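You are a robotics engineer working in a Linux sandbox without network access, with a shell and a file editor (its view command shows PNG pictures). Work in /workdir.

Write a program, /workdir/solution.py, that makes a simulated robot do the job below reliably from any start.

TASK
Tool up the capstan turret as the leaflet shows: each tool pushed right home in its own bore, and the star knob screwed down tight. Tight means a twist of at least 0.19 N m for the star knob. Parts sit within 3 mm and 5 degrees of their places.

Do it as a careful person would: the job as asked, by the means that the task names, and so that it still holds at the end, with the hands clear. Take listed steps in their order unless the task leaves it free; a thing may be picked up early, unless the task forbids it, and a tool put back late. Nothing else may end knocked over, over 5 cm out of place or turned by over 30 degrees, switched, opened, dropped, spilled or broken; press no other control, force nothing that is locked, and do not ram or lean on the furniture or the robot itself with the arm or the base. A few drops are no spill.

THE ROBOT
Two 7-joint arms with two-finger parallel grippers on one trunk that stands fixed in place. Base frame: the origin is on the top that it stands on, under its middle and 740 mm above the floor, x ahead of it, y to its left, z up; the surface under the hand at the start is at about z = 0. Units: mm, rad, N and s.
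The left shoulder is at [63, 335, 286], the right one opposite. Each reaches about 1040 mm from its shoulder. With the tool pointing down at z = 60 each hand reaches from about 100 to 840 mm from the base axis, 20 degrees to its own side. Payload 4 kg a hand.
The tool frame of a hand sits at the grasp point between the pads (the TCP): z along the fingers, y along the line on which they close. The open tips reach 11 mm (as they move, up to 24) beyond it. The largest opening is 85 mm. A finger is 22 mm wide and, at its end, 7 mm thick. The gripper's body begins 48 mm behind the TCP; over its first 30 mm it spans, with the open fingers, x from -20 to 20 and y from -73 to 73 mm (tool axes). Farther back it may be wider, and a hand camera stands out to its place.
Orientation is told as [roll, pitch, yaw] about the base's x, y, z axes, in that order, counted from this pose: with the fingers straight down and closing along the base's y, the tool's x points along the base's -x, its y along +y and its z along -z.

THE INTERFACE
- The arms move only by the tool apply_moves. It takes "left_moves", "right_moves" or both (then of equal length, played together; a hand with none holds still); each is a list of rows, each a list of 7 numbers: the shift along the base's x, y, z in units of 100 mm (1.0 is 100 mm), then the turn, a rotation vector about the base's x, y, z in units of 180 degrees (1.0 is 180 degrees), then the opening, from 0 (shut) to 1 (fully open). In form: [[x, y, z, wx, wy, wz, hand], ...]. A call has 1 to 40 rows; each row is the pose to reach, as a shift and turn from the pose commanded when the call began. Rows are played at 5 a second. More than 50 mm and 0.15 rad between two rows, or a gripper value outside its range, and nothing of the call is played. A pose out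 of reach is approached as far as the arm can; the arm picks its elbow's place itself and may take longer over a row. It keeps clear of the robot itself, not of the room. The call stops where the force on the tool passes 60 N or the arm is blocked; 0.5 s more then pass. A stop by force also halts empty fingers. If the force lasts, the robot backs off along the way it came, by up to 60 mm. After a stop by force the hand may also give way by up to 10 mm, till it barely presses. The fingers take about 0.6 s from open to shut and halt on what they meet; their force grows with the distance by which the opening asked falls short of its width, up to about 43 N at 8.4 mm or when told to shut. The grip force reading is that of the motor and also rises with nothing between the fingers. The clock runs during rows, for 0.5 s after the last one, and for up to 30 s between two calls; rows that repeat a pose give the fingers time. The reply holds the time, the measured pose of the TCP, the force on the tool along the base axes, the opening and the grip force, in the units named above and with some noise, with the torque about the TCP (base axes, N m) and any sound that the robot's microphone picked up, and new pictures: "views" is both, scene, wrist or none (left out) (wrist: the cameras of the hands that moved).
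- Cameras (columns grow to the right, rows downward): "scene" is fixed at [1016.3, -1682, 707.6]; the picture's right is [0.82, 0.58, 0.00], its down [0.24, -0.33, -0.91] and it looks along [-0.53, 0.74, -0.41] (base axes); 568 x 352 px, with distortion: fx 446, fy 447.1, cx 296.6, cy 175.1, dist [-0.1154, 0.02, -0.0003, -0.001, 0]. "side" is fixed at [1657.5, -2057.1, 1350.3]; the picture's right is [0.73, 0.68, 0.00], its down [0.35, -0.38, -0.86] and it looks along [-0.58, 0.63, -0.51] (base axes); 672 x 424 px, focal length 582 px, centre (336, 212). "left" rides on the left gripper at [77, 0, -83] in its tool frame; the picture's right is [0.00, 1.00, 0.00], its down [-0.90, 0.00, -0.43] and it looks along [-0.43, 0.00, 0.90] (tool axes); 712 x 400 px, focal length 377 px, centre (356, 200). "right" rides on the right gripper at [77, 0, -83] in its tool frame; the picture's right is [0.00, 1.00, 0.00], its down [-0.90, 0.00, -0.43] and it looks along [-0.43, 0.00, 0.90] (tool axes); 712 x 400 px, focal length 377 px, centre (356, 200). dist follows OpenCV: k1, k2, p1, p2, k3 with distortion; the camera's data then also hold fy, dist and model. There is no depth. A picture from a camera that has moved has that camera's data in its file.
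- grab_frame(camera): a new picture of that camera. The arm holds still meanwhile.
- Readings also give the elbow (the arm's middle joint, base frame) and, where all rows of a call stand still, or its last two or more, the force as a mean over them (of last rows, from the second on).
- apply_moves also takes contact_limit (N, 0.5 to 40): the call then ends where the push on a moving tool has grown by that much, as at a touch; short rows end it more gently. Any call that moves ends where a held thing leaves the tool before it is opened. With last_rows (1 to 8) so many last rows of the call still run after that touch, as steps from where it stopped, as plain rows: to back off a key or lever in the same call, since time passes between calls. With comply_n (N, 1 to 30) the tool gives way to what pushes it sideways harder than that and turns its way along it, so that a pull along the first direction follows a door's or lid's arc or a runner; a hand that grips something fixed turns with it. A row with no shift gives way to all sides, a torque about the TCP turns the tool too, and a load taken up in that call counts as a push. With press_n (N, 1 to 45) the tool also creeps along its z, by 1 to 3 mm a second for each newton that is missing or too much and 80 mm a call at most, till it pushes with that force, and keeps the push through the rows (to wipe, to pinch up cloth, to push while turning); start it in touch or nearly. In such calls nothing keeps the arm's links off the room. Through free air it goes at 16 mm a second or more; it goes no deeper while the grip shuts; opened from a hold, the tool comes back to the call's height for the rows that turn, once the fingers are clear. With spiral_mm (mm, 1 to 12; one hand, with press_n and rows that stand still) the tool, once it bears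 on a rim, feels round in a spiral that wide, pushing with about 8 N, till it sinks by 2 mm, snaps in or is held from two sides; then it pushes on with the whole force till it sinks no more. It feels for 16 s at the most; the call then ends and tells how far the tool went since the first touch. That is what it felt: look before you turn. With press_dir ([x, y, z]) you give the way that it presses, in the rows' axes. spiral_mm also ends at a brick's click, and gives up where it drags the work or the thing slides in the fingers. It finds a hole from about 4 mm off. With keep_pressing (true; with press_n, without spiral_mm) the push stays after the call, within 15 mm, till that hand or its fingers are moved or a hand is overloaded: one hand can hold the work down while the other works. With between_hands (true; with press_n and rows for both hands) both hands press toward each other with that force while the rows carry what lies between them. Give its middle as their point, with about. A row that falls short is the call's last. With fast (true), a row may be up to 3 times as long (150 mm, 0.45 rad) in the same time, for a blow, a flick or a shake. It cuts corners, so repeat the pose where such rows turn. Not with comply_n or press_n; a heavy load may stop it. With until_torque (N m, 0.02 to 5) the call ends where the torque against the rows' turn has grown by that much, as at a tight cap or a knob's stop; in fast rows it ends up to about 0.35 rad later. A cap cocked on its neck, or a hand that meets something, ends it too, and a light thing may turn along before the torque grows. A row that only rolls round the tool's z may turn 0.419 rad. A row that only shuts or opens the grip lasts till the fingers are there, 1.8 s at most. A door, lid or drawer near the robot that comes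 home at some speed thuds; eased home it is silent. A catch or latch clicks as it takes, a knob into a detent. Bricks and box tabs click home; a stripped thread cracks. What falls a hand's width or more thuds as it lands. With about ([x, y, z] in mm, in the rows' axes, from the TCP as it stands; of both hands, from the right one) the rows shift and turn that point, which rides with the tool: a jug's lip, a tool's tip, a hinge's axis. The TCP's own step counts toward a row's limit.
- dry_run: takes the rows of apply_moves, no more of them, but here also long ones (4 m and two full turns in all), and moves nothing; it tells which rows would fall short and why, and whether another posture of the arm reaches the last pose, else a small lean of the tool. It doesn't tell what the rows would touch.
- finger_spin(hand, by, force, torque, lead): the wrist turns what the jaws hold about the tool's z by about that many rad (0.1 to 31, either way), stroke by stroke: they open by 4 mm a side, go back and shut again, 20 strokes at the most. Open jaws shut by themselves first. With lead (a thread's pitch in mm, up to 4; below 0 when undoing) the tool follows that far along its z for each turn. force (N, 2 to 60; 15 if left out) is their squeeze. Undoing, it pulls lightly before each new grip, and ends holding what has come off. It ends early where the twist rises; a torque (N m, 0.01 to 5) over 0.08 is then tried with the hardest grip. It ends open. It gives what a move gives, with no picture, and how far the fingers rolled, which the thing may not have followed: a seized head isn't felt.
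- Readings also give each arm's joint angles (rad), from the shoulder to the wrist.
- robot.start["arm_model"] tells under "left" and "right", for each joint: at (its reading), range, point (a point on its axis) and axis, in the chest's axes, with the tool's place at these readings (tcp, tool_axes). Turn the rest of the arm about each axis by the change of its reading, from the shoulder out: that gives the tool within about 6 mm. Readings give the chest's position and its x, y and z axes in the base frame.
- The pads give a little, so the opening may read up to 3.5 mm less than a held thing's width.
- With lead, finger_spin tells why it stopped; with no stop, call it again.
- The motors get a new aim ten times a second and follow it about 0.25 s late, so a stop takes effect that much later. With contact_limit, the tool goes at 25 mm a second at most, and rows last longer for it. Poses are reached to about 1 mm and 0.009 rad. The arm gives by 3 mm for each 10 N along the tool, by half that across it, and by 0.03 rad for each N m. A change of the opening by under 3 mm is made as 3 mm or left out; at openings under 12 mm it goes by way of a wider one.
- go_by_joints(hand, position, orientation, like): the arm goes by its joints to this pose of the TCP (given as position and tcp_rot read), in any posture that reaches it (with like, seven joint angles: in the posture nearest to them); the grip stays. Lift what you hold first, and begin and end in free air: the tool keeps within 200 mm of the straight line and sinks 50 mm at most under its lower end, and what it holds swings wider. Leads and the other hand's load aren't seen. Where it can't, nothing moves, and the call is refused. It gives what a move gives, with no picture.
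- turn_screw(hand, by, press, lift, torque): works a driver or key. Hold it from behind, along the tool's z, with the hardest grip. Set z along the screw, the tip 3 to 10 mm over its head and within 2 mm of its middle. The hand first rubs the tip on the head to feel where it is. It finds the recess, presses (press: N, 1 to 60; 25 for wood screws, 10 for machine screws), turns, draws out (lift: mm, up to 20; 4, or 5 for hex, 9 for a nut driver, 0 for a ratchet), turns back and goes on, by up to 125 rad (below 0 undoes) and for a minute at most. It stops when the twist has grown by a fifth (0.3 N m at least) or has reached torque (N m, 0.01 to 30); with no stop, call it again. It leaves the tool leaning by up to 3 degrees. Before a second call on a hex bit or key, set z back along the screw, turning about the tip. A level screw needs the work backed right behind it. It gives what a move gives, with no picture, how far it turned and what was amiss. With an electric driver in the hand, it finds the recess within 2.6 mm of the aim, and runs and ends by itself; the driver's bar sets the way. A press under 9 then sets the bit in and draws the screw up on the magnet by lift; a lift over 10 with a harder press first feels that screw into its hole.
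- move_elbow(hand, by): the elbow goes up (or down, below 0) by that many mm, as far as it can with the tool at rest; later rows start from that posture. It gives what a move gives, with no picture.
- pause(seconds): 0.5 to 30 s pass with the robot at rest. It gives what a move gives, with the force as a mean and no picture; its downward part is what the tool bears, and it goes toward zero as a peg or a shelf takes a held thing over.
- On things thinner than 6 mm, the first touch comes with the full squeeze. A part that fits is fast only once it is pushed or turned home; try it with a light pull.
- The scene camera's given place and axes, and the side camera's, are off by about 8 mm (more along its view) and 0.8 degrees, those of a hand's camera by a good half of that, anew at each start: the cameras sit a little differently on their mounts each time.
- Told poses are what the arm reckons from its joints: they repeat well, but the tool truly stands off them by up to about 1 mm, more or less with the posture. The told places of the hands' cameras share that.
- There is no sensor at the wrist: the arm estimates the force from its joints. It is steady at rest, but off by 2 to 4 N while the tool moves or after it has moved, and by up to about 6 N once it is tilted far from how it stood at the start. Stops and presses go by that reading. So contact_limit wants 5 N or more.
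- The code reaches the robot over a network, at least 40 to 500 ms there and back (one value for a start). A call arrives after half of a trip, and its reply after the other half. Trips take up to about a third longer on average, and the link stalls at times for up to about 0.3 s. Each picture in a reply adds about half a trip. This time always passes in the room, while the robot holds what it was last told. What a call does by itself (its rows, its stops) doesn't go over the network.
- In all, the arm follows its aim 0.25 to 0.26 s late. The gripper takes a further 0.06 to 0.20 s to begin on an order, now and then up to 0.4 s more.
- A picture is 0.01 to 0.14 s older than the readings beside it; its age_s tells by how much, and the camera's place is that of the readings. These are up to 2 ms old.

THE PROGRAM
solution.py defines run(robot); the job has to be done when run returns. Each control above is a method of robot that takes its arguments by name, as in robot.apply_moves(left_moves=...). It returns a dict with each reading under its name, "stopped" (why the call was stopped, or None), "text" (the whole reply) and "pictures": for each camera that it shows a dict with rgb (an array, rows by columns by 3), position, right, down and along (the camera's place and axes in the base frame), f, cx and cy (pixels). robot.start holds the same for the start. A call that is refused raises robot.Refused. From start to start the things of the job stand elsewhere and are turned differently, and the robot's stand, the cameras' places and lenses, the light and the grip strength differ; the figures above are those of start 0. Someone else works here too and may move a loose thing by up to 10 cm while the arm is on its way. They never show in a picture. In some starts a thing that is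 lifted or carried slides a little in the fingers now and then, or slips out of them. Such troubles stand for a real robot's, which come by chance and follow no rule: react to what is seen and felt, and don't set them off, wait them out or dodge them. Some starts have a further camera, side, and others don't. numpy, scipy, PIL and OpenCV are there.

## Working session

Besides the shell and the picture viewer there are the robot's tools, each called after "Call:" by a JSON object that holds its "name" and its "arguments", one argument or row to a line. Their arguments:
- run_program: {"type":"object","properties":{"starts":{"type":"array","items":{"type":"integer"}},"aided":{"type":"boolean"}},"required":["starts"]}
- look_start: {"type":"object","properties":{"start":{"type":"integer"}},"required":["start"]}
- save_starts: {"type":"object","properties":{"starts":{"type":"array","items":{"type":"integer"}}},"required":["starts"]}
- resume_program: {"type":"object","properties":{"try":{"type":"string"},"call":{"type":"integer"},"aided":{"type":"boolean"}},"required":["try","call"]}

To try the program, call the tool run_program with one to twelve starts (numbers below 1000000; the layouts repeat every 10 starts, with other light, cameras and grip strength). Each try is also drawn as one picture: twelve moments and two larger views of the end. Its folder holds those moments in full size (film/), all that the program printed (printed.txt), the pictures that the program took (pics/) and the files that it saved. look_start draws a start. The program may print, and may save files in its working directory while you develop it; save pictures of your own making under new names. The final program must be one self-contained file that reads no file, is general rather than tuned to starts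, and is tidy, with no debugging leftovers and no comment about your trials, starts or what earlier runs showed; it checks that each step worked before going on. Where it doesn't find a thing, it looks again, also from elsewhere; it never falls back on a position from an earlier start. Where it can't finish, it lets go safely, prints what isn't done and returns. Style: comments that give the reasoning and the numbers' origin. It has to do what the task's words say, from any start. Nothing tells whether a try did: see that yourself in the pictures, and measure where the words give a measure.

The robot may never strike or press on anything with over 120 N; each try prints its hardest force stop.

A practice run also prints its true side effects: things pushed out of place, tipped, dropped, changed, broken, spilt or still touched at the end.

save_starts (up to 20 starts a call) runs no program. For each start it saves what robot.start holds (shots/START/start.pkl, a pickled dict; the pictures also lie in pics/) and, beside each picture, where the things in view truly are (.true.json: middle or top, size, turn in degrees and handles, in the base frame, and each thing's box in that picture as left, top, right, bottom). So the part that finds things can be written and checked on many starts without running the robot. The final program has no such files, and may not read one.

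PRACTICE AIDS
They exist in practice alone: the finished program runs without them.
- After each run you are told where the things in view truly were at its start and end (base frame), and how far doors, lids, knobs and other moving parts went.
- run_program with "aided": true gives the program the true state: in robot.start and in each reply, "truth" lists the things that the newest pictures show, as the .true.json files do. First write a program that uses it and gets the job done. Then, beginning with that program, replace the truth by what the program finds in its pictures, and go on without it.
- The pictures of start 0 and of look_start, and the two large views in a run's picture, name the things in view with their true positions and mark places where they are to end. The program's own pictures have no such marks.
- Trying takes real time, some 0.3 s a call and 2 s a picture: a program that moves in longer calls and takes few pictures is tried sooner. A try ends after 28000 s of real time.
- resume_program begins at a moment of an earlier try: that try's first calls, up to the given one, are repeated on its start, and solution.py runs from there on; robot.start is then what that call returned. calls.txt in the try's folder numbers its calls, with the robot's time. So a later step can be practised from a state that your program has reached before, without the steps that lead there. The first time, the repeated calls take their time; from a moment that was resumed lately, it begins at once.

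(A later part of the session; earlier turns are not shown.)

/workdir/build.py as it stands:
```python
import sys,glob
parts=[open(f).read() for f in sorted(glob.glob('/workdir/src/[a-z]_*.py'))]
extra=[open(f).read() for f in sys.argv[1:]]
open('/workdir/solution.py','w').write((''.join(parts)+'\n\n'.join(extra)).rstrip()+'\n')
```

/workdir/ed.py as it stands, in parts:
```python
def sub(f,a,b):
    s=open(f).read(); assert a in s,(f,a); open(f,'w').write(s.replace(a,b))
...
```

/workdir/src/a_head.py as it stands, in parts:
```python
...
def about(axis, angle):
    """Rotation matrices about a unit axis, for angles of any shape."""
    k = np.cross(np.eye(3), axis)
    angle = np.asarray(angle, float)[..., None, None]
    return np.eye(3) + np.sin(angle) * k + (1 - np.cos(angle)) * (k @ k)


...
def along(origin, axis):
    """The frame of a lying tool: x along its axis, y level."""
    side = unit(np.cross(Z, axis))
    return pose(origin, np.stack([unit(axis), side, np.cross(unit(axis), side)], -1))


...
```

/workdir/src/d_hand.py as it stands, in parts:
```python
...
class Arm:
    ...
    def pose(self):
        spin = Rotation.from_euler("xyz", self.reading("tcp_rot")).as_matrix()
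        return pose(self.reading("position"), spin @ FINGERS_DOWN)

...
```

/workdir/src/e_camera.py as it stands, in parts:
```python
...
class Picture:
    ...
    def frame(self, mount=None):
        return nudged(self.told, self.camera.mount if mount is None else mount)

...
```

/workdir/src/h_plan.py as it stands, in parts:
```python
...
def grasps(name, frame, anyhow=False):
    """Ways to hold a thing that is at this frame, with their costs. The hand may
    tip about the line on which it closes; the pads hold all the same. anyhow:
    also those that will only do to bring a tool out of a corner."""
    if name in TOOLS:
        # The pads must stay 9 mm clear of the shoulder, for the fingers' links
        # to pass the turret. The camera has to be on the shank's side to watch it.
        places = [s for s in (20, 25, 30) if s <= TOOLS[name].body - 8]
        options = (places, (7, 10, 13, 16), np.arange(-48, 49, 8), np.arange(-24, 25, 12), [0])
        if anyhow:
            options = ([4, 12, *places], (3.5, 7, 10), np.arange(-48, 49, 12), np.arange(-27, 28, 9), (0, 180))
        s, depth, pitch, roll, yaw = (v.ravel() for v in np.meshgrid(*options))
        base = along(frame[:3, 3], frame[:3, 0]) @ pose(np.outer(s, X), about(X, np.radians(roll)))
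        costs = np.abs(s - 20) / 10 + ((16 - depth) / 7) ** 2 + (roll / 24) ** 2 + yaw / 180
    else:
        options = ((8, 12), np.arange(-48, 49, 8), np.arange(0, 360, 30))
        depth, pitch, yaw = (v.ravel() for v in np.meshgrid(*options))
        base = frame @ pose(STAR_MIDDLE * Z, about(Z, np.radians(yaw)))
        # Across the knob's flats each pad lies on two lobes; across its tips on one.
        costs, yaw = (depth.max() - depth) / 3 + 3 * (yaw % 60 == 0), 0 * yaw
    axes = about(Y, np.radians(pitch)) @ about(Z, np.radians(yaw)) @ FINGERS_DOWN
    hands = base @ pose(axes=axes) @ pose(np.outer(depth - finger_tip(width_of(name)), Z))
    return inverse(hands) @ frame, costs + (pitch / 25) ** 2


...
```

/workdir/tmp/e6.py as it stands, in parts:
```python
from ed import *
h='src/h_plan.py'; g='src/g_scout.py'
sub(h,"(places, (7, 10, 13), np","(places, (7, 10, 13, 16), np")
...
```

```bash
cd /workdir && cat dev_log.py lg.sh ed.py p1.py p3.py p4.py v1.py dv.py; ls runs shots
```

```text
import pickle,time,traceback,functools,builtins
np.set_printoptions(suppress=True,precision=2,linewidth=200)
LOG=open('log.txt','w'); DEV={'n':0,'depth':0,'tag':'','truth':{},'job':None}
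def now():
    j=DEV['job']; return j.arm.reply.get('time_s',0) if j else 0
def log(*a): LOG.write('%6.1f '%now()+' '*DEV['depth']+' '.join(str(x) for x in a)+'\n'); LOG.flush()
def print(*a): log('PRINT',*a)
def fr(t):
    if t is None: return None
    return '%s rpy%s'%(t[:3,3].round(1),np.degrees(Rotation.from_matrix(t[:3,:3]).as_euler('xyz')).round(1))
def short(x):
    if isinstance(x,Plan): return 'Plan(grasp %s goal %s)'%(fr(pose(x.grasp[:3,3],FINGERS_DOWN@x.grasp[:3,:3])),fr(x.goal))
    if isinstance(x,Fit): return 'Fit(%.2f %s)'%(x.support,fr(x.frame))
    if isinstance(x,np.ndarray): return fr(x) if x.shape==(4,4) else (x.round(2) if x.size<8 else 'arr%s'%(x.shape,))
    if isinstance(x,(Goals,Picture)) or callable(x): return type(x).__name__
    if isinstance(x,(tuple,list)): return [short(v) for v in x] if len(x)<5 else 'list'
    if isinstance(x,(float,np.floating)): return round(float(x),3)
    return x
def trace(cls,name,enter=True):
    f=getattr(cls,name)
    @functools.wraps(f)
    def g(self,*a,**k):
        if enter: log('>',name,*[short(x) for x in a])
        old=DEV['tag']; DEV['tag']=name if enter else old; DEV['depth']+=1; t0=time.process_time()
        try: r=f(self,*a,**k)
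        finally: DEV['depth']-=1; DEV['tag']=old
        if r is not None or not enter: log('<',name,short(r),'cpu %.1f'%(time.process_time()-t0))
        return r
    setattr(cls,name,g)
for n in 'close_on pick lay_down move_aside take_hold recover let_go'.split(): trace(Hands,n)
trace(Hands,'begin',False); trace(Job,'room_wanted',False)
for n in 'prepare make_room aim_at insert push_home inspect fit_tool set_knob spin tighten put_back look_over'.split():
    if hasattr(Job,n): trace(Job,n)
for n in 'locate search refit_turret'.split(): trace(Scout,n)
for n in 'held_part turret_in mounted_part'.split(): trace(Scout,n,False)
_shoot=Scout.shoot
def shoot(self):
    r=self.robot.grab_frame(camera=self.arm.side); data=r['pictures'][self.arm.side]; j=DEV['job']
    for t in r.get('truth',[]): DEV['truth'][t['name']]=t
    rec=dict(data,truth=r.get('truth'),hand=self.arm.pose,q=self.arm.joints,mount=self.camera.mount,cast=self.camera.cast,level=self.camera.level,turret=self.turret,boards=self.boards,leaflets=self.leaflets,loose=dict(self.loose),mounted=dict(self.mounted),held=j.held,grasp=j.grasp)
    pickle.dump(rec,open('%03d_%s.pkl'%(DEV['n'],DEV['tag']),'wb'))
    log('pic',DEV['n'],*(['TRUTH',*[(t['name'][:8],t['centre'],t['yaw']) for t in r['truth'] if t['name'] in (j.held,'capstan turret')]] if j.held and r.get('truth') else [])); DEV['n']+=1
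    return Picture(data,self.camera,self.screens())
Scout.shoot=shoot
_call=Arm.call
def call(self,control,**k):
    r=_call(self,control,**k); DEV['calls']=DEV.get('calls',0)+1
    opts={a:b for a,b in k.items() if a in('contact_limit','press_n','spiral_mm','by','comply_n','until_torque')}
    if opts or r['stopped'] or DEV['tag'] in('tighten','close_on','make_room','put_back'):
        extra=[l for l in r['text'].split('truth')[0].split('\n') if l and not l.startswith(('left','right','chest','time'))]
        log(control,opts,'p',self.reading('position'),'F',self.reading('contact_force'),'T',self.reading('wrist_torque'),'w',self.width,'|',*extra)
    return r
Arm.call=call
_init=Job.__init__
def init(self,robot): _init(self,robot); DEV['job']=self
Job.__init__=init
_prep=Job.prepare
def prep(self):
    _prep(self); s=self.scout; log('turret',fr(s.turret),'mount',s.camera.mount*[1,1,1,100,100,100],'boards',[fr(b) for b in s.boards],'leaflet',[fr(b) for b in s.leaflets])
    for n,f in s.loose.items(): log('  ',n,fr(f))
Job.prepare=prep
_run=run
def run(robot):
    try: _run(robot)
    except Exception: log(traceback.format_exc()); raise
    finally: log('END cpu %.0f pics %d calls %d'%(time.process_time(),DEV['n'],DEV.get('calls',0)))
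#!/bin/bash
# brief log of a run
grep -v "pic [0-9]*$" $1/log.txt | grep -v "> \(aim_at\|let_go\|pick\|close_on\|inspect\|insert\|push_home\)\|< \(pick\|aim_at\|turret_in\)\|apply_moves {} .* w [0-9.]* |$" | sed 's/the force on the tool changed.*//; s/apply_moves//; s/contact_limit/cl/; s/ cpu [0-9.]*$//' | cut -c1-${2:-170}
def sub(f,a,b):
    s=open(f).read(); assert a in s,(f,a); open(f,'w').write(s.replace(a,b))
def cut(f,a,b,new):
    s=open(f).read(); i=s.index(a); j=s.index(b,i) if b else len(s); open(f,'w').write(s[:i]+new+s[j:])
exec(open('dv.py').read())
F=pickle.load(open('tmp/fix.pkl','rb')); R=pickle.load(open('tmp/parts.pkl','rb'))
class Rb: pass
def scout(s):
    rb=Rb(); rb.start=pickle.load(open(f'shots/{s}/start.pkl','rb')); arm=Arm(rb,'right'); left=Arm(rb,'left')
    q,c=left.model.postures(pose([450,450,330],FINGERS_DOWN)); left.reply=dict(left.reply); left.reply['left_joint angles']=q[c.argmin()]
    sc=Scout(rb,arm,left); sc.turret=F[s]['turret']; sc.boards=F[s]['boards']; sc.leaflets=F[s]['leaflet'] if s!=18 else [pose([-51,-300,0],about(Z,-.07))]
    sc.loose={n:levelled(n,R[n,s][0],sc.boards) for n in [*TOOLS,KNOB]}
    if s==10: sc.loose[KNOB]=pose([392,-335,12],about(Z,2.09))
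    return sc
def desc(name,G):
    H=inverse(G); z=-H[:3,2]
    if name in TOOLS: return 'p%d r%d f%d'%(round(np.degrees(np.arcsin(z[0]))),round(np.degrees(np.arctan2(z[1],z[2]))),H[0,0]>0)
    return 'p%d y%d'%(round(np.degrees(np.arccos(min(z[2],1)))),round(np.degrees(np.arctan2(H[1,1],H[0,1])))%60)
if __name__=='__main__':
  for s in range(10,20):
    sc=scout(s); arm=sc.arm; t0=time.time(); loose=sc.loose; sc.loose={}; base=sc.solids([TURRET]); sc.loose=loose
    for d in range(0,200,20):
        if roomy(arm,shifted(sc.turret,d*X),base): break
    sc.turret=shifted(sc.turret,d*X); line='%d shift %d %.0fs: '%(s,d,time.time()-t0); t0=time.time()
    for n in sorted(TOOLS,key=lambda n:np.linalg.norm(loose[n][:3,3]-sc.turret[:3,3]))+[KNOB]:
        p=plan_pick(arm,n,sc.loose[n],bore_goals(sc.turret,n) if n in TOOLS else stud_goals(sc.turret),sc.solids([n]))
        line+=n[:5]+' '+(desc(n,p.grasp) if p else 'NONE')+' | '; del sc.loose[n]
        if n in TOOLS: sc.mounted[n]=seat(pose(),n)
    print(line,'%.0fs'%(time.time()-t0))
exec(open('p1.py').read().split("if __name__")[0])
def job(s):
    sc=scout(s); j=Job.__new__(Job); j.arm,j.other,j.scout,j.keep_off,j.held=sc.arm,sc.other,sc,[],None
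    D=load(s,'survey'); sc.camera.mount=F[s]['mount'] if 'mount' in F[s] else np.zeros(6); sc.overview=[Picture(d,sc.camera,SCREENS) for d in D]
    return j
if __name__=='__main__':
  for s in range(10,20):
    j=job(s); sc=j.scout; arm=j.arm; t0=time.time(); sh=j.room_wanted(); line='%d shift %s %.0fs: '%(s,sh,time.time()-t0); t0=time.time()
    if sh is not None:
        p=plan_haul(arm,sc.turret,sh,sc.solids([TURRET])); line+='haul %s '%(p and round(np.degrees(leaning(p.path[0])))); sc.turret=shifted(sc.turret,sh)
    for n in sorted(TOOLS,key=lambda n:np.linalg.norm(sc.loose[n][:3,3]-sc.turret[:3,3]))+[KNOB]:
        p=plan_pick(arm,n,sc.loose[n],bore_goals(sc.turret,n) if n in TOOLS else stud_goals(sc.turret),sc.solids([n]))
        if p is None:
            p=plan_pick(arm,n,sc.loose[n],j.resting_places(n,sc.loose[n][:3,3]),sc.solids([n])); line+='*%s'%(p and p.goal[:2,3].round())
        line+=n[:3]+' '+(desc(n,p.grasp) if p else 'NONE')+'|'; del sc.loose[n]
        if n in TOOLS: sc.mounted[n]=seat(pose(),n)
    print(line,'%.0fs'%(time.time()-t0))
exec(open('p3.py').read().split("if __name__")[0])
j=job(19); sc=j.scout; arm=j.arm; sc.turret=shifted(sc.turret,70*X); n='countersink'; fr=sc.loose[n]; del sc.loose['tap holder']
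held,costs=grasps(n,fr,True); paths=descents(fr@inverse(held)); solids=sc.solids([n])
q,c=arm.model.follow(paths); kin=np.isfinite(c).any(1); print(kin.sum(),len(kin), place(inverse(sc.boards[1]),place(fr,np.outer([0,34],X))))
G=np.array([clearance([so],paths,working_balls(n)).min(1) for so in solids+[arm.column]])
g=np.where(kin,G.min(0),-99)
for i in np.argsort(-g)[:8]:
    H=inverse(held[i]); print(desc(n,held[i]),H[:3,3],g[i].round(1),[( (solids+[arm.column])[k].centre.round(),G[k,i].round(1)) for k in np.argsort(G[:,i])[:3]])
d=load(19,'countersink'); mont([cv2.resize(x['rgb'],None,fx=.85,fy=.85) for x in d],'tmp/a.png',2) if False else cv2.imwrite('tmp/a.png',np.hstack([x['rgb'] for x in d])[...,::-1])
exec(open('dv.py').read())
def draw(p,items,sc=1):
    im=cv2.resize(p.rgb,None,fx=sc,fy=sc,interpolation=cv2.INTER_CUBIC)
    for name,fr in items:
        eye=place(inverse(fr),p.frame()[None,:3,3])[0]
        for u,v in p.pixels(place(fr,outline(name,eye)[0])):
            if -10<u<800 and -10<v<500: cv2.circle(im,(int(((u+.5)*sc-.5)*16),int(((v+.5)*sc-.5)*16)),10,(255,0,255),-1,cv2.LINE_AA,4)
    return im
def crop(im,uv,sc,h):
    return cv2.getRectSubPix(im,(int(2*h*sc),int(2*h*sc)),(float(uv[0]*sc),float(uv[1]*sc)))
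if __name__=="__main__":
    D=load(12); cam=Camera(D[0]); t0=time.time(); P=[Picture(d,cam) for d in D]; print((time.time()-t0)/len(P))
    ims=[]
    for p in (P[0],P[3],P[13],P[-1]):
        k=p.kinds
        ims+=[p.rgb,np.uint8(255*np.stack([k['wood'],k['bench'],k['grey']],-1)),np.uint8(255*np.stack([k['white'],k['light'],k['dark']],-1))]
    mont(ims,'tmp/m.png',3,.7)
import glob,pickle,time,sys
exec(''.join(open(f).read() for f in sorted(glob.glob('/workdir/src/[a-z]_*.py'))))
from pmont import mont
np.set_printoptions(suppress=True,precision=2,linewidth=170)
def load(s,tag='',run='009'):
    return [pickle.load(open(f,'rb'))|{'file':f} for f in sorted(glob.glob(f'/workdir/runs/{run}_start{s}/*{tag}*.pkl'))]
def truth_frame(t):
    yaw=np.radians(t['yaw']); c=np.array(t['centre'])
    if t['name'] in TOOLS: return along(c-heading(yaw)*(t['size'][0]/2-28),heading(yaw))
    if t['name']==KNOB: return pose(c-13*Z,about(Z,yaw))
    if t['name']=='capstan turret': return pose(c*[1,1,0]-25*heading(yaw),about(Z,yaw))
    return pose(c*[1,1,0],about(Z,yaw))
SCREENS=[Rod((60,-330,0),(60,-330,336),48),Rod((60,335,0),(60,335,336),48),*TRUNK[:3]]
def terr(name,fr,t):
    tt=truth_frame(t)
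    c=place(fr,np.array([[t['size'][0]/2-28,0,0]]) if name in TOOLS else 13*Z[None])[0]
    dy=wrap(np.arctan2(fr[1,0],fr[0,0])-np.radians(t['yaw']),2*np.pi if name in TOOLS else np.pi/3)
    return np.r_[c-t['centre'],np.degrees(dy),np.degrees(np.arcsin(fr[2,0]) if name in TOOLS else np.arccos(min(fr[2,2],1)))]
runs:
002_start0
003_start0
004_start0
005_start0
006_start0
007_start0
008_start3
009_start10
009_start11
009_start12
009_start13
009_start14
009_start15
009_start16
009_start17
009_start18
009_start19
010_start14
011_start10
011_start13
011_start15
011_start19
012_start13
013_start13

shots:
0
1
10
11
12
13
14
15
16
17
18
19
2
3
4
5
6
7
8
9
```

```bash
cd /workdir && sed -i 's/split("if __name__")\[0\])/split("\\nif __name__")[0])/' p4.py && head -1 p4.py && time python p4.py
```

```text
exec(open('p3.py').read().split("\nif __name__")[0])
789 1512 [[-123.98   45.37   13.5 ]
 [-123.29   79.36   13.5 ]]
p-24 r18 f0 [11.9   5.57 17.31] -1.1 [(array([224., -43.,   6.]), np.float64(-1.1)), (array([   0.,    0., -250.]), np.float64(-0.3)), (array([ 281., -314.,   12.]), np.float64(22.2))]
p-24 r18 f0 [ 3.9   5.57 17.31] -1.1 [(array([224., -43.,   6.]), np.float64(-1.1)), (array([   0.,    0., -250.]), np.float64(-0.3)), (array([ 281., -314.,   12.]), np.float64(15.1))]
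p-24 r18 f1 [ 3.9   5.57 17.31] -1.1 [(array([224., -43.,   6.]), np.float64(-1.1)), (array([   0.,    0., -250.]), np.float64(-0.3)), (array([ 281., -314.,   12.]), np.float64(15.1))]
p-24 r18 f0 [-4.1   5.57 17.31] -1.1 [(array([224., -43.,   6.]), np.float64(-1.1)), (array([   0.,    0., -250.]), np.float64(-0.3)), (array([ 281., -314.,   12.]), np.float64(8.6))]
p-24 r18 f1 [-4.1   5.57 17.31] -1.1 [(array([224., -43.,   6.]), np.float64(-1.1)), (array([   0.,    0., -250.]), np.float64(-0.3)), (array([ 281., -314.,   12.]), np.float64(8.6))]
p-36 r18 f1 [13.3   4.94 15.33] -2.5 [(array([224., -43.,   6.]), np.float64(-2.5)), (array([   0.,    0., -250.]), np.float64(-1.9)), (array([ 281., -314.,   12.]), np.float64(14.9))]
p-36 r18 f0 [13.3   4.94 15.33] -2.5 [(array([224., -43.,   6.]), np.float64(-2.5)), (array([   0.,    0., -250.]), np.float64(-1.9)), (array([ 281., -314.,   12.]), np.float64(14.9))]
p-36 r18 f1 [ 8.3   4.94 15.33] -2.5 [(array([224., -43.,   6.]), np.float64(-2.5)), (array([   0.,    0., -250.]), np.float64(-1.9)), (array([ 281., -314.,   12.]), np.float64(11.5))]
real	0m3.222s
user	0m2.859s
sys	0m0.500s
```

View /workdir/tmp/a.png

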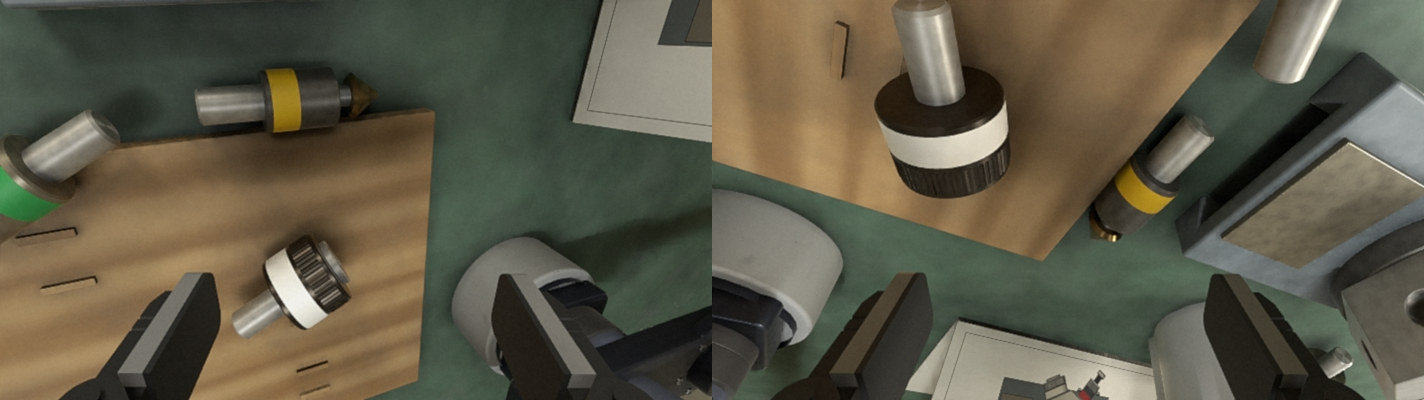

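```bash
cd /workdir && cat > tmp/e.py <<'EOF'
from ed import *
sub('src/h_plan.py',"(3.5, 7, 10), np.arange(-48, 49, 12), np.arange(-27, 28, 9), (0, 180))","(4, 8, 13), np.arange(-48, 49, 12), np.arange(-27, 28, 9), (0, 180))")
sub('src/h_plan.py',"""        base = along(frame[:3, 3], frame[:3, 0]) @ pose(np.outer(s, X), about(X, np.radians(roll)))
""","""        if anyhow:  # the pads' lower corners alone may reach below the tool's axis
            depth = depth - 10 * np.abs(np.sin(np.radians(pitch)))
        base = along(frame[:3, 3], frame[:3, 0]) @ pose(np.outer(s, X), about(X, np.radians(roll)))
""")
EOF
PYTHONPATH=. python tmp/e.py && python p4.py && python p3.py
```

```text
800 1512 [[-123.98   45.37   13.5 ]
 [-123.29   79.36   13.5 ]]
p-24 r18 f0 [10.45  6.57 20.41] 2.0 [(array([224., -43.,   6.]), np.float64(2.0)), (array([   0.,    0., -250.]), np.float64(2.8)), (array([ 281., -314.,   12.]), np.float64(22.3))]
p-24 r18 f1 [10.45  6.57 20.41] 2.0 [(array([224., -43.,   6.]), np.float64(2.0)), (array([   0.,    0., -250.]), np.float64(2.8)), (array([ 281., -314.,   12.]), np.float64(22.3))]
p-24 r18 f0 [ 2.45  6.57 20.41] 2.0 [(array([224., -43.,   6.]), np.float64(2.0)), (array([   0.,    0., -250.]), np.float64(2.8)), (array([ 281., -314.,   12.]), np.float64(15.6))]
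p-24 r18 f1 [ 2.45  6.57 20.41] 2.0 [(array([224., -43.,   6.]), np.float64(2.0)), (array([   0.,    0., -250.]), np.float64(2.8)), (array([ 281., -314.,   12.]), np.float64(15.6))]
p-24 r18 f0 [-5.55  6.57 20.41] 2.0 [(array([224., -43.,   6.]), np.float64(2.0)), (array([   0.,    0., -250.]), np.float64(2.8)), (array([ 281., -314.,   12.]), np.float64(9.9))]
p-24 r18 f1 [-5.55  6.57 20.41] 2.0 [(array([224., -43.,   6.]), np.float64(2.0)), (array([   0.,    0., -250.]), np.float64(2.8)), (array([ 281., -314.,   12.]), np.float64(9.9))]
p-36 r18 f1 [10.14  6.27 19.47] 1.6 [(array([224., -43.,   6.]), np.float64(1.6)), (array([   0.,    0., -250.]), np.float64(2.3)), (array([ 281., -314.,   12.]), np.float64(16.0))]
p-36 r18 f0 [10.14  6.27 19.47] 1.6 [(array([224., -43.,   6.]), np.float64(1.6)), (array([   0.,    0., -250.]), np.float64(2.3)), (array([ 281., -314.,   12.]), np.float64(16.0))]
10 shift None 1s: cou p0 r0 f0|sto p0 r0 f0|dri p8 r0 f0|die p0 r0 f0|tap p16 r12 f0|knu p-16 r56 f0|sta p0 y0| 3s
11 shift None 1s: dri p0 r0 f0|die p0 r0 f0|knu p0 r-11 f0|cou p24 r0 f0|sto p0 r-12 f0|*[ 330. -145.]tap p0 r0 f0|sta p0 y0| 3s
12 shift None 1s: cou p0 r0 f0|dri p0 r0 f0|tap p8 r0 f0|knu p-8 r22 f0|sto p-16 r-12 f0|die p0 r0 f0|sta p0 y30| 3s
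13 shift [ 88.66 -15.47   0.  ] 5s: haul 44 *Noneknu NONE|sto p0 r0 f0|dri p0 r0 f0|die p0 r0 f0|cou p0 r0 f0|tap p-8 r0 f0|sta p0 y0| 3s
14 shift None 1s: cou p0 r0 f0|tap p0 r0 f0|sto p0 r0 f0|knu p0 r0 f0|die p0 r12 f0|dri p0 r12 f0|sta p0 y0| 4s
15 shift None 1s: knu p0 r178 f0|die p8 r0 f0|dri p0 r0 f0|sto p0 r0 f0|*[ 355. -145.]cou p0 r0 f0|tap p-24 r0 f0|*[ 330. -145.]sta p8 y0| 4s
16 shift None 1s: dri p0 r0 f0|die p0 r0 f0|cou p-24 r0 f0|knu p0 r175 f0|sto p0 r0 f0|tap p32 r0 f0|sta p0 y0| 3s
17 shift None 1s: dri p0 r0 f0|sto p0 r0 f0|knu p-8 r11 f0|cou p8 r0 f0|tap p0 r0 f0|die p0 r-24 f0|sta p0 y0| 3s
18 shift [88.14 18.19  0.  ] 4s: haul 44 sto p0 r0 f0|tap p0 r0 f0|knu p0 r-12 f0|die p0 r-12 f0|cou p0 r0 f0|dri p-8 r0 f0|sta p0 y30| 3s
19 shift [69.89 -3.94  0.  ] 4s: haul 40 tap p0 r0 f0|*[255. 180.]cou p-24 r18 f0|knu p32 r12 f0|dri p0 r0 f0|sto p0 r0 f0|die p0 r0 f0|sta p0 y0| 4s
```

```bash
cd /workdir && python build.py dev_log.py && python -c "import ast;ast.parse(open('solution.py').read())"
```

```text
(no output)
```

Call:
{"name": "run_program", "arguments": {
  "starts": [13,19],
  "aided": true
}}

```text
start 13: the program ran to its end; ended at 1074 s after 431 calls; force stops 0; side effects: none; picture: runs/014_start13/film.png
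truly, at the start (base frame, mm): capstan turret middle [200.0, -330.0, 49.0], turned 91.0 degrees; stock stop middle [286.0, -570.0, 25.0], turned -17.0 degrees; countersink middle [314.0, 126.0, 16.0], turned 62.0 degrees; drill chuck middle [277.0, -696.0, 29.0], turned -52.0 degrees; tap holder middle [45.0, 141.0, 15.0], turned -122.0 degrees; knurling head middle [323.0, -297.0, 19.0], turned -128.0 degrees; die holder middle [386.0, -23.0, 33.0], turned -157.0 degrees; star knob middle [297.0, 4.0, 25.0], turned 26.0 degrees; turret parts board middle [217.0, -637.0, 8.0], turned 87.0 degrees; turret parts board middle [237.0, -8.0, 8.0], turned 93.0 degrees
truly, at the end (base frame, mm): capstan turret middle [288.0, -343.0, 49.0], turned 93.0 degrees; stock stop middle [349.0, -399.0, 63.0], turned -27.0 degrees; countersink middle [293.0, -433.0, 64.0], turned -87.0 degrees; drill chuck middle [233.0, -405.0, 63.0], turned -147.0 degrees; tap holder middle [224.0, -335.0, 63.0], turned 153.0 degrees; knurling head middle [286.0, -309.0, 63.0], turned 93.0 degrees; die holder middle [334.0, -339.0, 64.0], turned 33.0 degrees; star knob middle [289.0, -368.0, 101.0], turned 171.0 degrees; brown postal box inner wall middle [352.0, 520.0, 2.0], turned to 0.0 degrees (shut 90.0, open 0.0); brown postal box wall top middle [330.0, 520.0, 2.0], turned to 0.0 degrees (shut 90.0, open 0.0); brown postal box left front ear middle [308.0, 420.0, 2.0], turned to 0.0 degrees (shut 90.0, open 0.0); brown postal box front wall middle [307.0, 520.0, 2.0], turned to -0.0 degrees (shut 90.0, open 0.0); turret parts board middle [237.0, -8.0, 8.0], turned 93.0 degrees; brown postal box left side middle [217.0, 419.0, 2.0], turned to 0.0 degrees (shut 90.0, open 0.0); brown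 postal box middle [217.0, 520.0, 2.0], turned 90.0 degrees; brown postal box right side middle [217.0, 621.0, 2.0], turned to 0.0 degrees (shut 90.0, open 0.0)
truly, parts that move: brown postal box left front ear turns from 90 (shut) to 0 (open) degrees: 0 at the start, 0 to 0 on the way, 0 at the end; brown postal box inner wall turns from 90 (shut) to 0 (open) degrees: 0 at the start, 0 to 0 on the way, 0 at the end; brown postal box wall top turns from 90 (shut) to 0 (open) degrees: 0 at the start, 0 to 0 on the way, 0 at the end; brown postal box front wall turns from 90 (shut) to 0 (open) degrees: -0 at the start, -0 to -0 on the way, -0 at the end; brown postal box left side turns from 90 (shut) to 0 (open) degrees: 0 at the start, 0 to 0 on the way, 0 at the end; brown postal box right side turns from 90 (shut) to 0 (open) degrees: 0 at the start, 0 to 0 on the way, 0 at the end; brown postal box lid turns from 90 (shut) to 0 (open) degrees: 0 at the start, 0 to 0 on the way, 0 at the end; brown postal box back wall turns from 90 (shut) to 0 (open) degrees: -0 at the start, -0 to -0 on the way, -0 at the end

start 19: the program ran to its end; ended at 1132 s after 456 calls; force stops 0; side effects: none; picture: runs/014_start19/film.png
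truly, at the start (base frame, mm): capstan turret middle [211.0, -313.0, 49.0], turned 93.0 degrees; stock stop middle [172.0, -609.0, 25.0], turned -170.0 degrees; countersink middle [168.0, -169.0, 14.0], turned -179.0 degrees; drill chuck middle [374.0, -602.0, 29.0], turned -30.0 degrees; tap holder middle [289.0, -141.0, 27.0], turned 29.0 degrees; knurling head middle [70.0, -449.0, 19.0], turned -156.0 degrees; die holder middle [181.0, -71.0, 33.0], turned -152.0 degrees; star knob middle [374.0, 41.0, 18.0], turned 129.0 degrees; turret parts board middle [224.0, -42.0, 8.0], turned 92.0 degrees; turret parts board middle [246.0, -623.0, 8.0], turned 94.0 degrees
truly, at the end (base frame, mm): capstan turret middle [279.0, -317.0, 49.0], turned 95.0 degrees; stock stop middle [342.0, -370.0, 63.0], turned -25.0 degrees; countersink middle [287.0, -406.0, 64.0], turned -85.0 degrees; drill chuck middle [226.0, -380.0, 63.0], turned -145.0 degrees; tap holder middle [215.0, -310.0, 63.0], turned 155.0 degrees; knurling head middle [276.0, -282.0, 63.0], turned 95.0 degrees; die holder middle [325.0, -311.0, 64.0], turned 35.0 degrees; star knob middle [281.0, -341.0, 101.0], turned 173.0 degrees; brown postal box inner wall middle [352.0, 520.0, 2.0], turned to 0.0 degrees (shut 90.0, open 0.0); brown postal box wall top middle [330.0, 520.0, 2.0], turned to 0.0 degrees (shut 90.0, open 0.0); brown postal box left front ear middle [308.0, 420.0, 2.0], turned to 0.0 degrees (shut 90.0, open 0.0); brown postal box front wall middle [308.0, 520.0, 2.0], turned to -0.0 degrees (shut 90.0, open 0.0); turret parts board middle [246.0, -623.0, 8.0], turned 94.0 degrees; brown postal box right front ear middle [309.0, 620.0, 2.0], turned to 0.0 degrees (shut 90.0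, open 0.0); brown postal box left side middle [217.0, 419.0, 2.0], turned to 0.0 degrees (shut 90.0, open 0.0); brown postal box middle [217.0, 520.0, 2.0], turned 90.0 degrees
truly, parts that move: brown postal box left front ear turns from 90 (shut) to 0 (open) degrees: 0 at the start, 0 to 0 on the way, 0 at the end; brown postal box inner wall turns from 90 (shut) to 0 (open) degrees: 0 at the start, 0 to 0 on the way, 0 at the end; brown postal box wall top turns from 90 (shut) to 0 (open) degrees: 0 at the start, 0 to 0 on the way, 0 at the end; brown postal box front wall turns from 90 (shut) to 0 (open) degrees: -0 at the start, -0 to -0 on the way, -0 at the end; brown postal box right front ear turns from 90 (shut) to 0 (open) degrees: 0 at the start, 0 to 0 on the way, 0 at the end; brown postal box left side turns from 90 (shut) to 0 (open) degrees: 0 at the start, 0 to 0 on the way, 0 at the end; brown postal box right side turns from 90 (shut) to 0 (open) degrees: 0 at the start, 0 to 0 on the way, 0 at the end; brown postal box left back ear turns from 90 (shut) to 0 (open) degrees: 0 at the start, 0 to 0 on the way, 0 at the end
```

```bash
cd /workdir && ./lg.sh runs/014_start13 | head -150
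```

```text
   0.0 > prepare
 143.8 turret [ 200.7 -354.8   -0. ] rpy[ 0.  -0.  91.8] mount [-3.93  4.96 -1.16 -0.05  0.29 -0.15] boards ['[ 217.1 -637.6   -0. ] rpy[-0.   0.  87.4]', '[237.1  -9.1  
 143.8    stock stop [ 270.  -564.9   23.7] rpy[ -0.   -1.6 -16.3]
 143.8    countersink [305.6 115.4  14.1] rpy[ 0.2  7.5 60.8]
 143.8    drill chuck [ 265.2 -682.    28.9] rpy[  0.    0.2 -52.3]
 143.8    tap holder [ 56.6 160.9  13.3] rpy[  -0.     0.3 -121.9]
 143.8    knurling head [ 329.1 -289.4   18.5] rpy[ 178.5   -0.2 -127.9]
 143.8    die holder [386.8 -23.4  25. ] rpy[  -0.     1.3 -156.6]
 143.8    star knob [298.6   2.8  11.2] rpy[-0.2 -1.1 26.1]
 143.8 > make_room
 143.8  < room_wanted [ 88.64 -15.59   0.  ]
 143.8  > locate knurling head
 186.7  < locate [ 329.3 -290.4   18.6] rpy[   0.3    0.  -128.4]
 186.7  > move_aside knurling head
 197.6    < begin Plan(grasp [19.6  0.   7.4] rpy[ 0.3 12.   0. ] goal [ -20.  -670.    21.6] rpy[0. 0. 0.])
 204.2      {'cl': 10.0} p [ 317.7 -303.2   30.3] F [-0.3  1.4  2.8] T [ 0.06 -0.02  0.14] w 47.1 |
 205.2    pic 18 TRUTH ('capstan ', [200.0, -330.0, 49.0], 91.0) ('knurling', [323.0, -297.0, 19.0], -128.0)
 205.2    < held_part Fit(0.61 [19.3  0.1  8.1] rpy[-179.4  -12.2 -179.6])
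 206.9   > lay_down Goals
 217.1    < begin Plan(grasp [19.4  0.   8.3] rpy[ 0.6 11.9 -0.2] goal [ -20.  -670.    21.6] rpy[0. 0. 0.])
 219.7     {'cl': 7.0} p [  -2.5 -669.6   73.5] F [ 0.8  0.1 -2.7] T [0.24 0.17 0.12] w 37.2 |
 221.5     {'cl': 7.0} p [  -2.9 -669.4   46.6] F [ 0.4 -0.1 -2.5] T [0.14 0.15 0.05] w 37.2 |
 225.0     {'cl': 6.0} p [  -2.8 -669.7   31. ] F [-0.6 -0.2  0.6] T [0.35 0.07 0.06] w 37.2 | stopped in row 15 (right hand): 
 228.6  < move_aside True
 231.0   go_by_joints {} p [ 167.6 -557.9  120.7] F [-0.3  0.3 -0.3] T [ 0.05 -0.03 -0.01] w 85.2 |
 233.3   go_by_joints {} p [ 197.1 -420.7  142.3] F [-0.3  0.4  0.8] T [0.12 0.09 0.15] w 85.2 |
 235.6   go_by_joints {} p [ 149.3 -356.8  179.7] F [-0.9  1.  -0.3] T [-0.02  0.09  0.24] w 85.2 |
 238.2  < begin Plan(grasp [97.9  0.  36.6] rpy[-44.   0. -90.] goal [ 289.4 -370.3   -0. ] rpy[ 0.  -0.  91.8])
 243.4   {'cl': 10.0} p [ 149.8 -355.8   94.3] F [-0.2  0.1  2.5] T [ 0.02 -0.16  0.  ] w 76.5 |
 249.6   {'cl': 40} p [ 249.1 -372.9   99.3] F [-16.5   1.7  17.6] T [ 0.7  -0.16  0.83] w 76.8 |
 252.8  > refit_turret
 270.6  < refit_turret ['Picture', 'Picture']
 270.6  < room_wanted None
 270.6 > fit_tool stock stop
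 270.6  > locate stock stop
 288.4  < locate [ 269.3 -565.    24.7] rpy[ -0.    0.  -16.9]
 306.8   < begin Plan(grasp [20.   0.  13.5] rpy[-0.  0.  0.] goal [ 334.4 -390.7   64. ] rpy[  0.    0.  -26.6])
 313.3     {'cl': 10.0} p [ 288.6 -570.    37.5] F [-0.6  0.1  2.5] T [0.06 0.06 0.  ] w 35.7 |
 314.3   pic 24 TRUTH ('capstan ', [288.0, -343.0, 49.0], 93.0) ('stock st', [286.0, -569.0, 25.0], -17.0)
 314.3   < held_part Fit(0.59 [20.4 -0.  12.9] rpy[-179.8   -0.9  179.9])
 333.8   < begin Plan(grasp [19.9  0.  13. ] rpy[ 0.2  0.3 -0.2] goal [ 334.4 -390.7   64. ] rpy[  0.    0.  -26.6])
 333.8    pic 25 TRUTH ('capstan ', [288.0, -343.0, 49.0], 93.0) ('stock st', [392.0, -419.0, 149.0], -27.0)
 333.8    < held_part Fit(0.59 [20.1 -0.2 12.7] rpy[-179.8   -0.9  179.7])
 338.1    {'cl': 10.0} p [ 395.3 -421.3   76.7] F [ 0.4 -0.7  0.1] T [0.45 0.1  0.07] w 25.2 |
 338.1    pic 26 TRUTH ('capstan ', [288.0, -343.0, 49.0], 93.0) ('stock st', [392.0, -420.0, 64.0], -27.0)
 338.1    < held_part Fit(0.59 [20.1 -0.2 12.5] rpy[-179.8   -0.9  179.8])
 343.4    {'cl': 8.0} p [ 367.7 -407.4   77.1] F [-0.3  0.1 -2.5] T [ 0.05 -0.13 -0.06] w 25.2 |
 345.0     {'cl': 11.0} p [ 355.1 -401.4   77.4] F [ 0.4  0.8 -2.9] T [-0.13  0.12  0.12] w 25.2 |
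 348.2     {'cl': 9.0} p [ 351.9 -399.8   77.3] F [ 7.5 -3.8 -2.6] T [-0.09  0.28 -0.01] w 25.2 |
 361.4   < mounted_part [0.576, '[-25.1 -43.7  63.7] rpy[  -0.     0.5 -120.1]']
 361.4  < inspect [0.442, -0.0]
 361.4 > fit_tool drill chuck
 361.4  > locate drill chuck
 370.3  < locate [ 265.7 -682.9   28.5] rpy[  0.   -0.  -52.1]
 384.6   < begin Plan(grasp [20.   0.  12.9] rpy[0. 0. 0.] goal [ 247.5 -396.1   63.7] rpy[ -24.     0.  -146.7])
 391.4     {'cl': 10.0} p [ 277.6 -698.4   41.4] F [ 0.8 -0.5  2.1] T [0.22 0.28 0.24] w 42.9 |
 393.3   pic 32 TRUTH ('capstan ', [288.0, -343.0, 49.0], 93.0) ('drill ch', [276.0, -696.0, 29.0], -52.0)
 393.3   < held_part Fit(0.59 [20.  -0.3 12.4] rpy[-179.8   -0.2  179.8])
 410.1   < begin Plan(grasp [19.8  0.  13. ] rpy[ 0.2 -0.   0.4] goal [ 247.5 -396.1   63.7] rpy[ -24.     0.  -146.7])
 410.1    pic 33 TRUTH ('capstan ', [288.0, -343.0, 49.0], 93.0) ('drill ch', [212.0, -461.0, 141.0], -147.0)
 410.1    < held_part Fit(0.54 [20.2 -0.2 12.7] rpy[-179.8    0.   179.7])
 414.5    {'cl': 10.0} p [ 193.6 -438.    75.3] F [-0.1  0.7 -2.2] T [ 0.02 -0.05  0.02] w 33.3 |
 414.5    pic 34 TRUTH ('capstan ', [288.0, -343.0, 49.0], 93.0) ('drill ch', [193.0, -432.0, 64.0], -147.0)
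 414.5    < held_part Fit(0.54 [20.3  0.1 12.4] rpy[-179.8   -0.3  179.6])
 419.7    {'cl': 8.0} p [ 218.3 -421.    75.9] F [-3.7  1.2 -2. ] T [-0.01 -0.31 -0.13] w 33.3 |
 421.5     {'cl': 11.0} p [ 231.  -412.6   75.8] F [-1.5  2.7 -3.2] T [0.14 0.11 0.16] w 33.3 |
 424.6     {'cl': 9.0} p [ 234.2 -410.8   75.9] F [-3.1  2.4 -3.1] T [ 0.09 -0.16  0.34] w 33.3 | stopped in row 12 (right hand): 
 444.4   < mounted_part [0.704, '[-25.2  43.7  63.7] rpy[  0.    1.1 120.2]']
 444.4  < inspect [0.46, 0.0]
 444.4 > fit_tool die holder
 444.4  > locate die holder
 459.8  < locate [388.9 -21.9  32.5] rpy[  -0.     0.  -157.6]
 467.2   < begin Plan(grasp [20.  0.  9.] rpy[-0.  0.  0.] goal [ 330.9 -340.6   63.7] rpy[ 0.  -0.  33.3])
 473.7     {'cl': 10.0} p [371.2 -29.   41.9] F [0.1 0.1 2.2] T [0.19 0.1  0.02] w 50.7 |
 475.2   pic 40 TRUTH ('capstan ', [288.0, -343.0, 49.0], 93.0) ('die hold', [386.0, -23.0, 33.0], -157.0)
 475.2   < held_part Fit(0.69 [19.2  0.5  9.2] rpy[179.9  -0.7 179.8])
 486.6   < begin Plan(grasp [19.6  0.   9.3] rpy[-0.1  0.   0.1] goal [ 330.9 -340.6   63.7] rpy[ 0.  -0.  33.3])
 486.6    pic 41 TRUTH ('capstan ', [288.0, -343.0, 49.0], 93.0) ('die hold', [374.0, -313.0, 149.0], 33.0)
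 486.6    < held_part Fit(0.68 [19.3 -0.2  9.4] rpy[179.9  -0.5 179.8])
 491.2    {'cl': 10.0} p [ 387.1 -303.5   72.6] F [-1.2  0.4 -2. ] T [0.32 0.04 0.17] w 40.8 |
 491.2    pic 42 TRUTH ('capstan ', [288.0, -343.0, 49.0], 93.0) ('die hold', [374.0, -312.0, 63.0], 33.0)
 491.2    < held_part Fit(0.68 [19.2 -0.2  9.3] rpy[179.9  -0.6 179.8])
 496.2    {'cl': 8.0} p [ 368.9 -316.3   73.5] F [-0.1  1.3 -3.6] T [-0.04  0.04 -0.16] w 40.8 | stopped in row 9 (right hand): 
 515.4    {'press_n': 10, 'spiral_mm': 2.5} p [ 347.2 -330.9   73.1] F [7.6 7.3 7. ] T [ 0.16  0.06 -0.09] w 40.8 | the right tool went since the first touch: [-0.5, -0.2
 517.0     {'cl': 9.0} p [ 347.  -330.9   73.1] F [10.2 11.   7.9] T [ 0.28 -0.14 -0.05] w 40.8 |
 531.0   < mounted_part [0.707, '[ 25.1 -43.9  63.8] rpy[  0.    0.4 -60. ]']
 531.0  < inspect [0.526, 0.0]
 531.0 > fit_tool knurling head
 531.0  > locate knurling head
 547.8  < locate [ -19.2 -669.8   18.6] rpy[-0.3 -0.   0.2]
 554.9   < begin Plan(grasp [19.8  0.  15.3] rpy[-0.3 -8.   0. ] goal [ 286.6 -318.5   63.9] rpy[ 0.  -0.  93.3])
 561.5     {'cl': 10.0} p [   2.3 -669.3   30.5] F [-0.2  0.1  1.7] T [0.12 0.   0.07] w 47.1 |
 562.6   pic 48 TRUTH ('capstan ', [288.0, -343.0, 49.0], 93.0) ('knurling', [-11.0, -670.0, 19.0], 0.0)
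 562.6   < held_part Fit(0.65 [19.6 -0.2 15.6] rpy[-180.     7.7  179.8])
 574.5   < begin Plan(grasp [20.3  0.  14.9] rpy[-0.4 -8.   0.3] goal [ 286.6 -318.5   63.9] rpy[ 0.  -0.  93.3])
 574.5    pic 49 TRUTH ('capstan ', [288.0, -343.0, 49.0], 93.0) ('knurling', [284.0, -261.0, 148.0], 93.0)
 574.5    < held_part Fit(0.67 [20.4  0.3 15.1] rpy[-179.9    7.4  179.8])
 578.8    {'cl': 10.0} p [ 282.3 -249.1   76.4] F [-1.6  1.3 -2. ] T [ 0.11 -0.04  0.19] w 37.2 |
 578.8    pic 50 TRUTH ('capstan ', [288.0, -343.0, 49.0], 93.0) ('knurling', [283.0, -262.0, 65.0], 93.0)
 578.8    < held_part Fit(0.65 [20.6 -0.2 14.6] rpy[-179.9    7.4  179.7])
 584.4    {'cl': 8.0} p [ 284.5 -278.7   75.9] F [ 0.2  1.3 -2. ] T [0.06 0.14 0.1 ] w 37.2 |
 586.0     {'cl': 11.0} p [ 285.5 -293.6   76. ] F [ 0.6  0.7 -3.2] T [ 0.14 -0.01  0.13] w 37.2 |
 588.8     {'cl': 9.0} p [ 285.2 -296.4   76. ] F [-0.2  1.6 -2.2] T [0.08 0.02 0.07] w 37.2 | stopped in row 11 (right hand): 
 609.0   < mounted_part [0.64, '[50.5  0.1 63.6] rpy[ 0.   0.6 -0.2]']
 609.0  < inspect [0.533, 0.001]
 609.0 > fit_tool countersink
 609.0  > locate countersink
 622.2  < locate [307.3 113.   18.9] rpy[-0.4  8.3 61.8]
 635.8   < begin Plan(grasp [25.   0.  13.4] rpy[-0.4  0.   0. ] goal [ 292.5 -418.2   63.8] rpy[-12.    0.  -86.6])
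 642.3     {'cl': 10.0} p [319.8 136.1  28.6] F [1.1 0.9 3. ] T [ 0.22  0.32 -0.04] w 37.5 |
 643.3   pic 57 TRUTH ('capstan ', [288.0, -343.0, 49.0], 93.0) ('counters', [314.0, 126.0, 16.0], 62.0)
 643.3   < held_part Fit(0.59 [24.7 -0.3 12.7] rpy[179.5  -1.1 179.8])
 663.5   < begin Plan(grasp [24.7  0.  13.3] rpy[-0.5 -0.   0.1] goal [ 292.5 -418.2   63.8] rpy[-12.    0.  -86.6])
 663.5    pic 58 TRUTH ('capstan ', [288.0, -343.0, 49.0], 93.0) ('counters', [313.0, -481.0, 146.0], -87.0)
 663.5    < held_part Fit(0.59 [24.5  0.2 12.9] rpy[179.4  -1.  179.9])
 668.1    {'cl': 10.0} p [ 299.6 -490.4   76.7] F [0.1 0.6 0.9] T [0.15 0.02 0.21] w 27.3 |
 668.1    pic 59 TRUTH ('capstan ', [288.0, -343.0, 49.0], 93.0) ('counters', [296.0, -481.0, 63.0], -87.0)
 668.1    < held_part Fit(0.59 [24.4  0.  12.8] rpy[179.5  -1.  179.8])
 673.4    {'cl': 8.0} p [ 297.4 -459.8   77. ] F [-3.2 -0.3 -1.4] T [ 0.03 -0.18  0.14] w 27.3 |
 675.0     {'cl': 11.0} p [ 296.2 -446.1   77.1] F [-3.2 -1.1  1. ] T [0.06 0.03 0.08] w 27.3 |
 678.4     {'cl': 9.0} p [ 296.1 -442.2   77.6] F [-1.3 -0.3 -0.3] T [ 0.29 -0.01  0.  ] w 27.3 | stopped in row 13 (right hand): 
 696.5   < mounted_part [0.717, '[-50.1   0.   63.7] rpy[   0.     0.3 -179.9]']
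 696.5  < inspect [0.052, 0.0]
 696.5 > fit_tool tap holder
 696.5  > locate tap holder
 711.4  < locate [ 57.3 160.9  14.5] rpy[  -0.    -0.  -121.4]
 721.8   < begin Plan(grasp [24.8  0.   9.8] rpy[-0.  8.  0.] goal [ 244.2 -346.    64. ] rpy[ 24.   -0.  153.3])
 728.2     {'cl': 10.0} p [ 44.6 141.5  27.9] F [-1.2  1.4  4.2] T [-0.09 -0.02  0.15] w 39.6 |
 729.2   pic 65 TRUTH ('capstan ', [288.0, -343.0, 49.0], 93.0) ('tap hold', [45.0, 142.0, 15.0], -122.0)
 729.2   < held_part Fit(0.59 [25.1  0.2  9.3] rpy[ 180.    -8.8 -179.7])
 740.6   < begin Plan(grasp [24.7  0.  10.2] rpy[0.  8.1 0.1] goal [ 244.2 -346.    64. ] rpy[ 24.   -0.  153.3])
 740.6    pic 66 TRUTH ('capstan ', [288.0, -343.0, 49.0], 93.0) ('tap hold', [197.0, -283.0, 142.0], 153.0)
 740.6    < held_part Fit(0.58 [25.3 -0.1  9. ] rpy[ 180.    -8.9 -179.8])
 745.0    {'cl': 10.0} p [ 182.7 -310.3   76.2] F [-0.8 -0.5  0.2] T [ 0.37 -0.1   0.24] w 29.1 |
 745.0    pic 67 TRUTH ('capstan ', [288.0, -343.0, 49.0], 93.0) ('tap hold', [181.0, -315.0, 64.0], 153.0)
 745.0    < held_part Fit(0.62 [25.2 -0.4  9.3] rpy[ 180.    -9.  -179.8])
 750.3    {'cl': 8.0} p [ 210.4 -322.3   75.9] F [-0.4  1.4 -0.5] T [0.09 0.02 0.35] w 29.1 |
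 751.9     {'cl': 11.0} p [ 222.8 -329.    76. ] F [-2.4  1.1 -1. ] T [0.22 0.04 0.34] w 29.1 |
 754.9     {'cl': 9.0} p [ 226.2 -330.7   76.3] F [-0.7  1.3 -0.5] T [ 0.04 -0.04  0.23] w 29.1 | stopped in row 12 (right hand): 
 773.4   < mounted_part [0.535, '[25.4 43.5 63.7] rpy[-0.   0.2 59.8]']
 773.4  < inspect [0.408, -0.0]
 773.4 > locate star knob
 783.1 < locate [297.3   3.5  12. ] rpy[-0.  -0.  26.9]
 788.0  < begin Plan(grasp [ 0.   0.  27.3] rpy[  0.   0. 150.] goal [ 289.4 -368.2   88.3] rpy[ 0.   0.  33.3])
 794.6    {'cl': 10.0} p [297.3   4.3  38.4] F [-0.3  0.9  1.6] T [0.19 0.09 0.13] w 56.1 |
 796.3  pic 73 TRUTH ('capstan ', [288.0, -343.0, 49.0], 93.0) ('star kno', [297.0, 4.0, 25.0], 27.0)
 796.3  < held_part Fit(0.68 [ 1.3  0.1 25.2] rpy[-179.4    0.8   29.6])
 798.0 > set_knob
 806.1  < begin Plan(grasp [-0.2  0.  26.6] rpy[  0.1   0.1 149.9] goal [ 289.4 -368.2   88.3] rpy[  -0.     0.  -116.7])
 806.1   pic 74 TRUTH ('capstan ', [288.0, -343.0, 49.0], 93.0) ('star kno', [290.0, -368.0, 186.0], -117.0)
```

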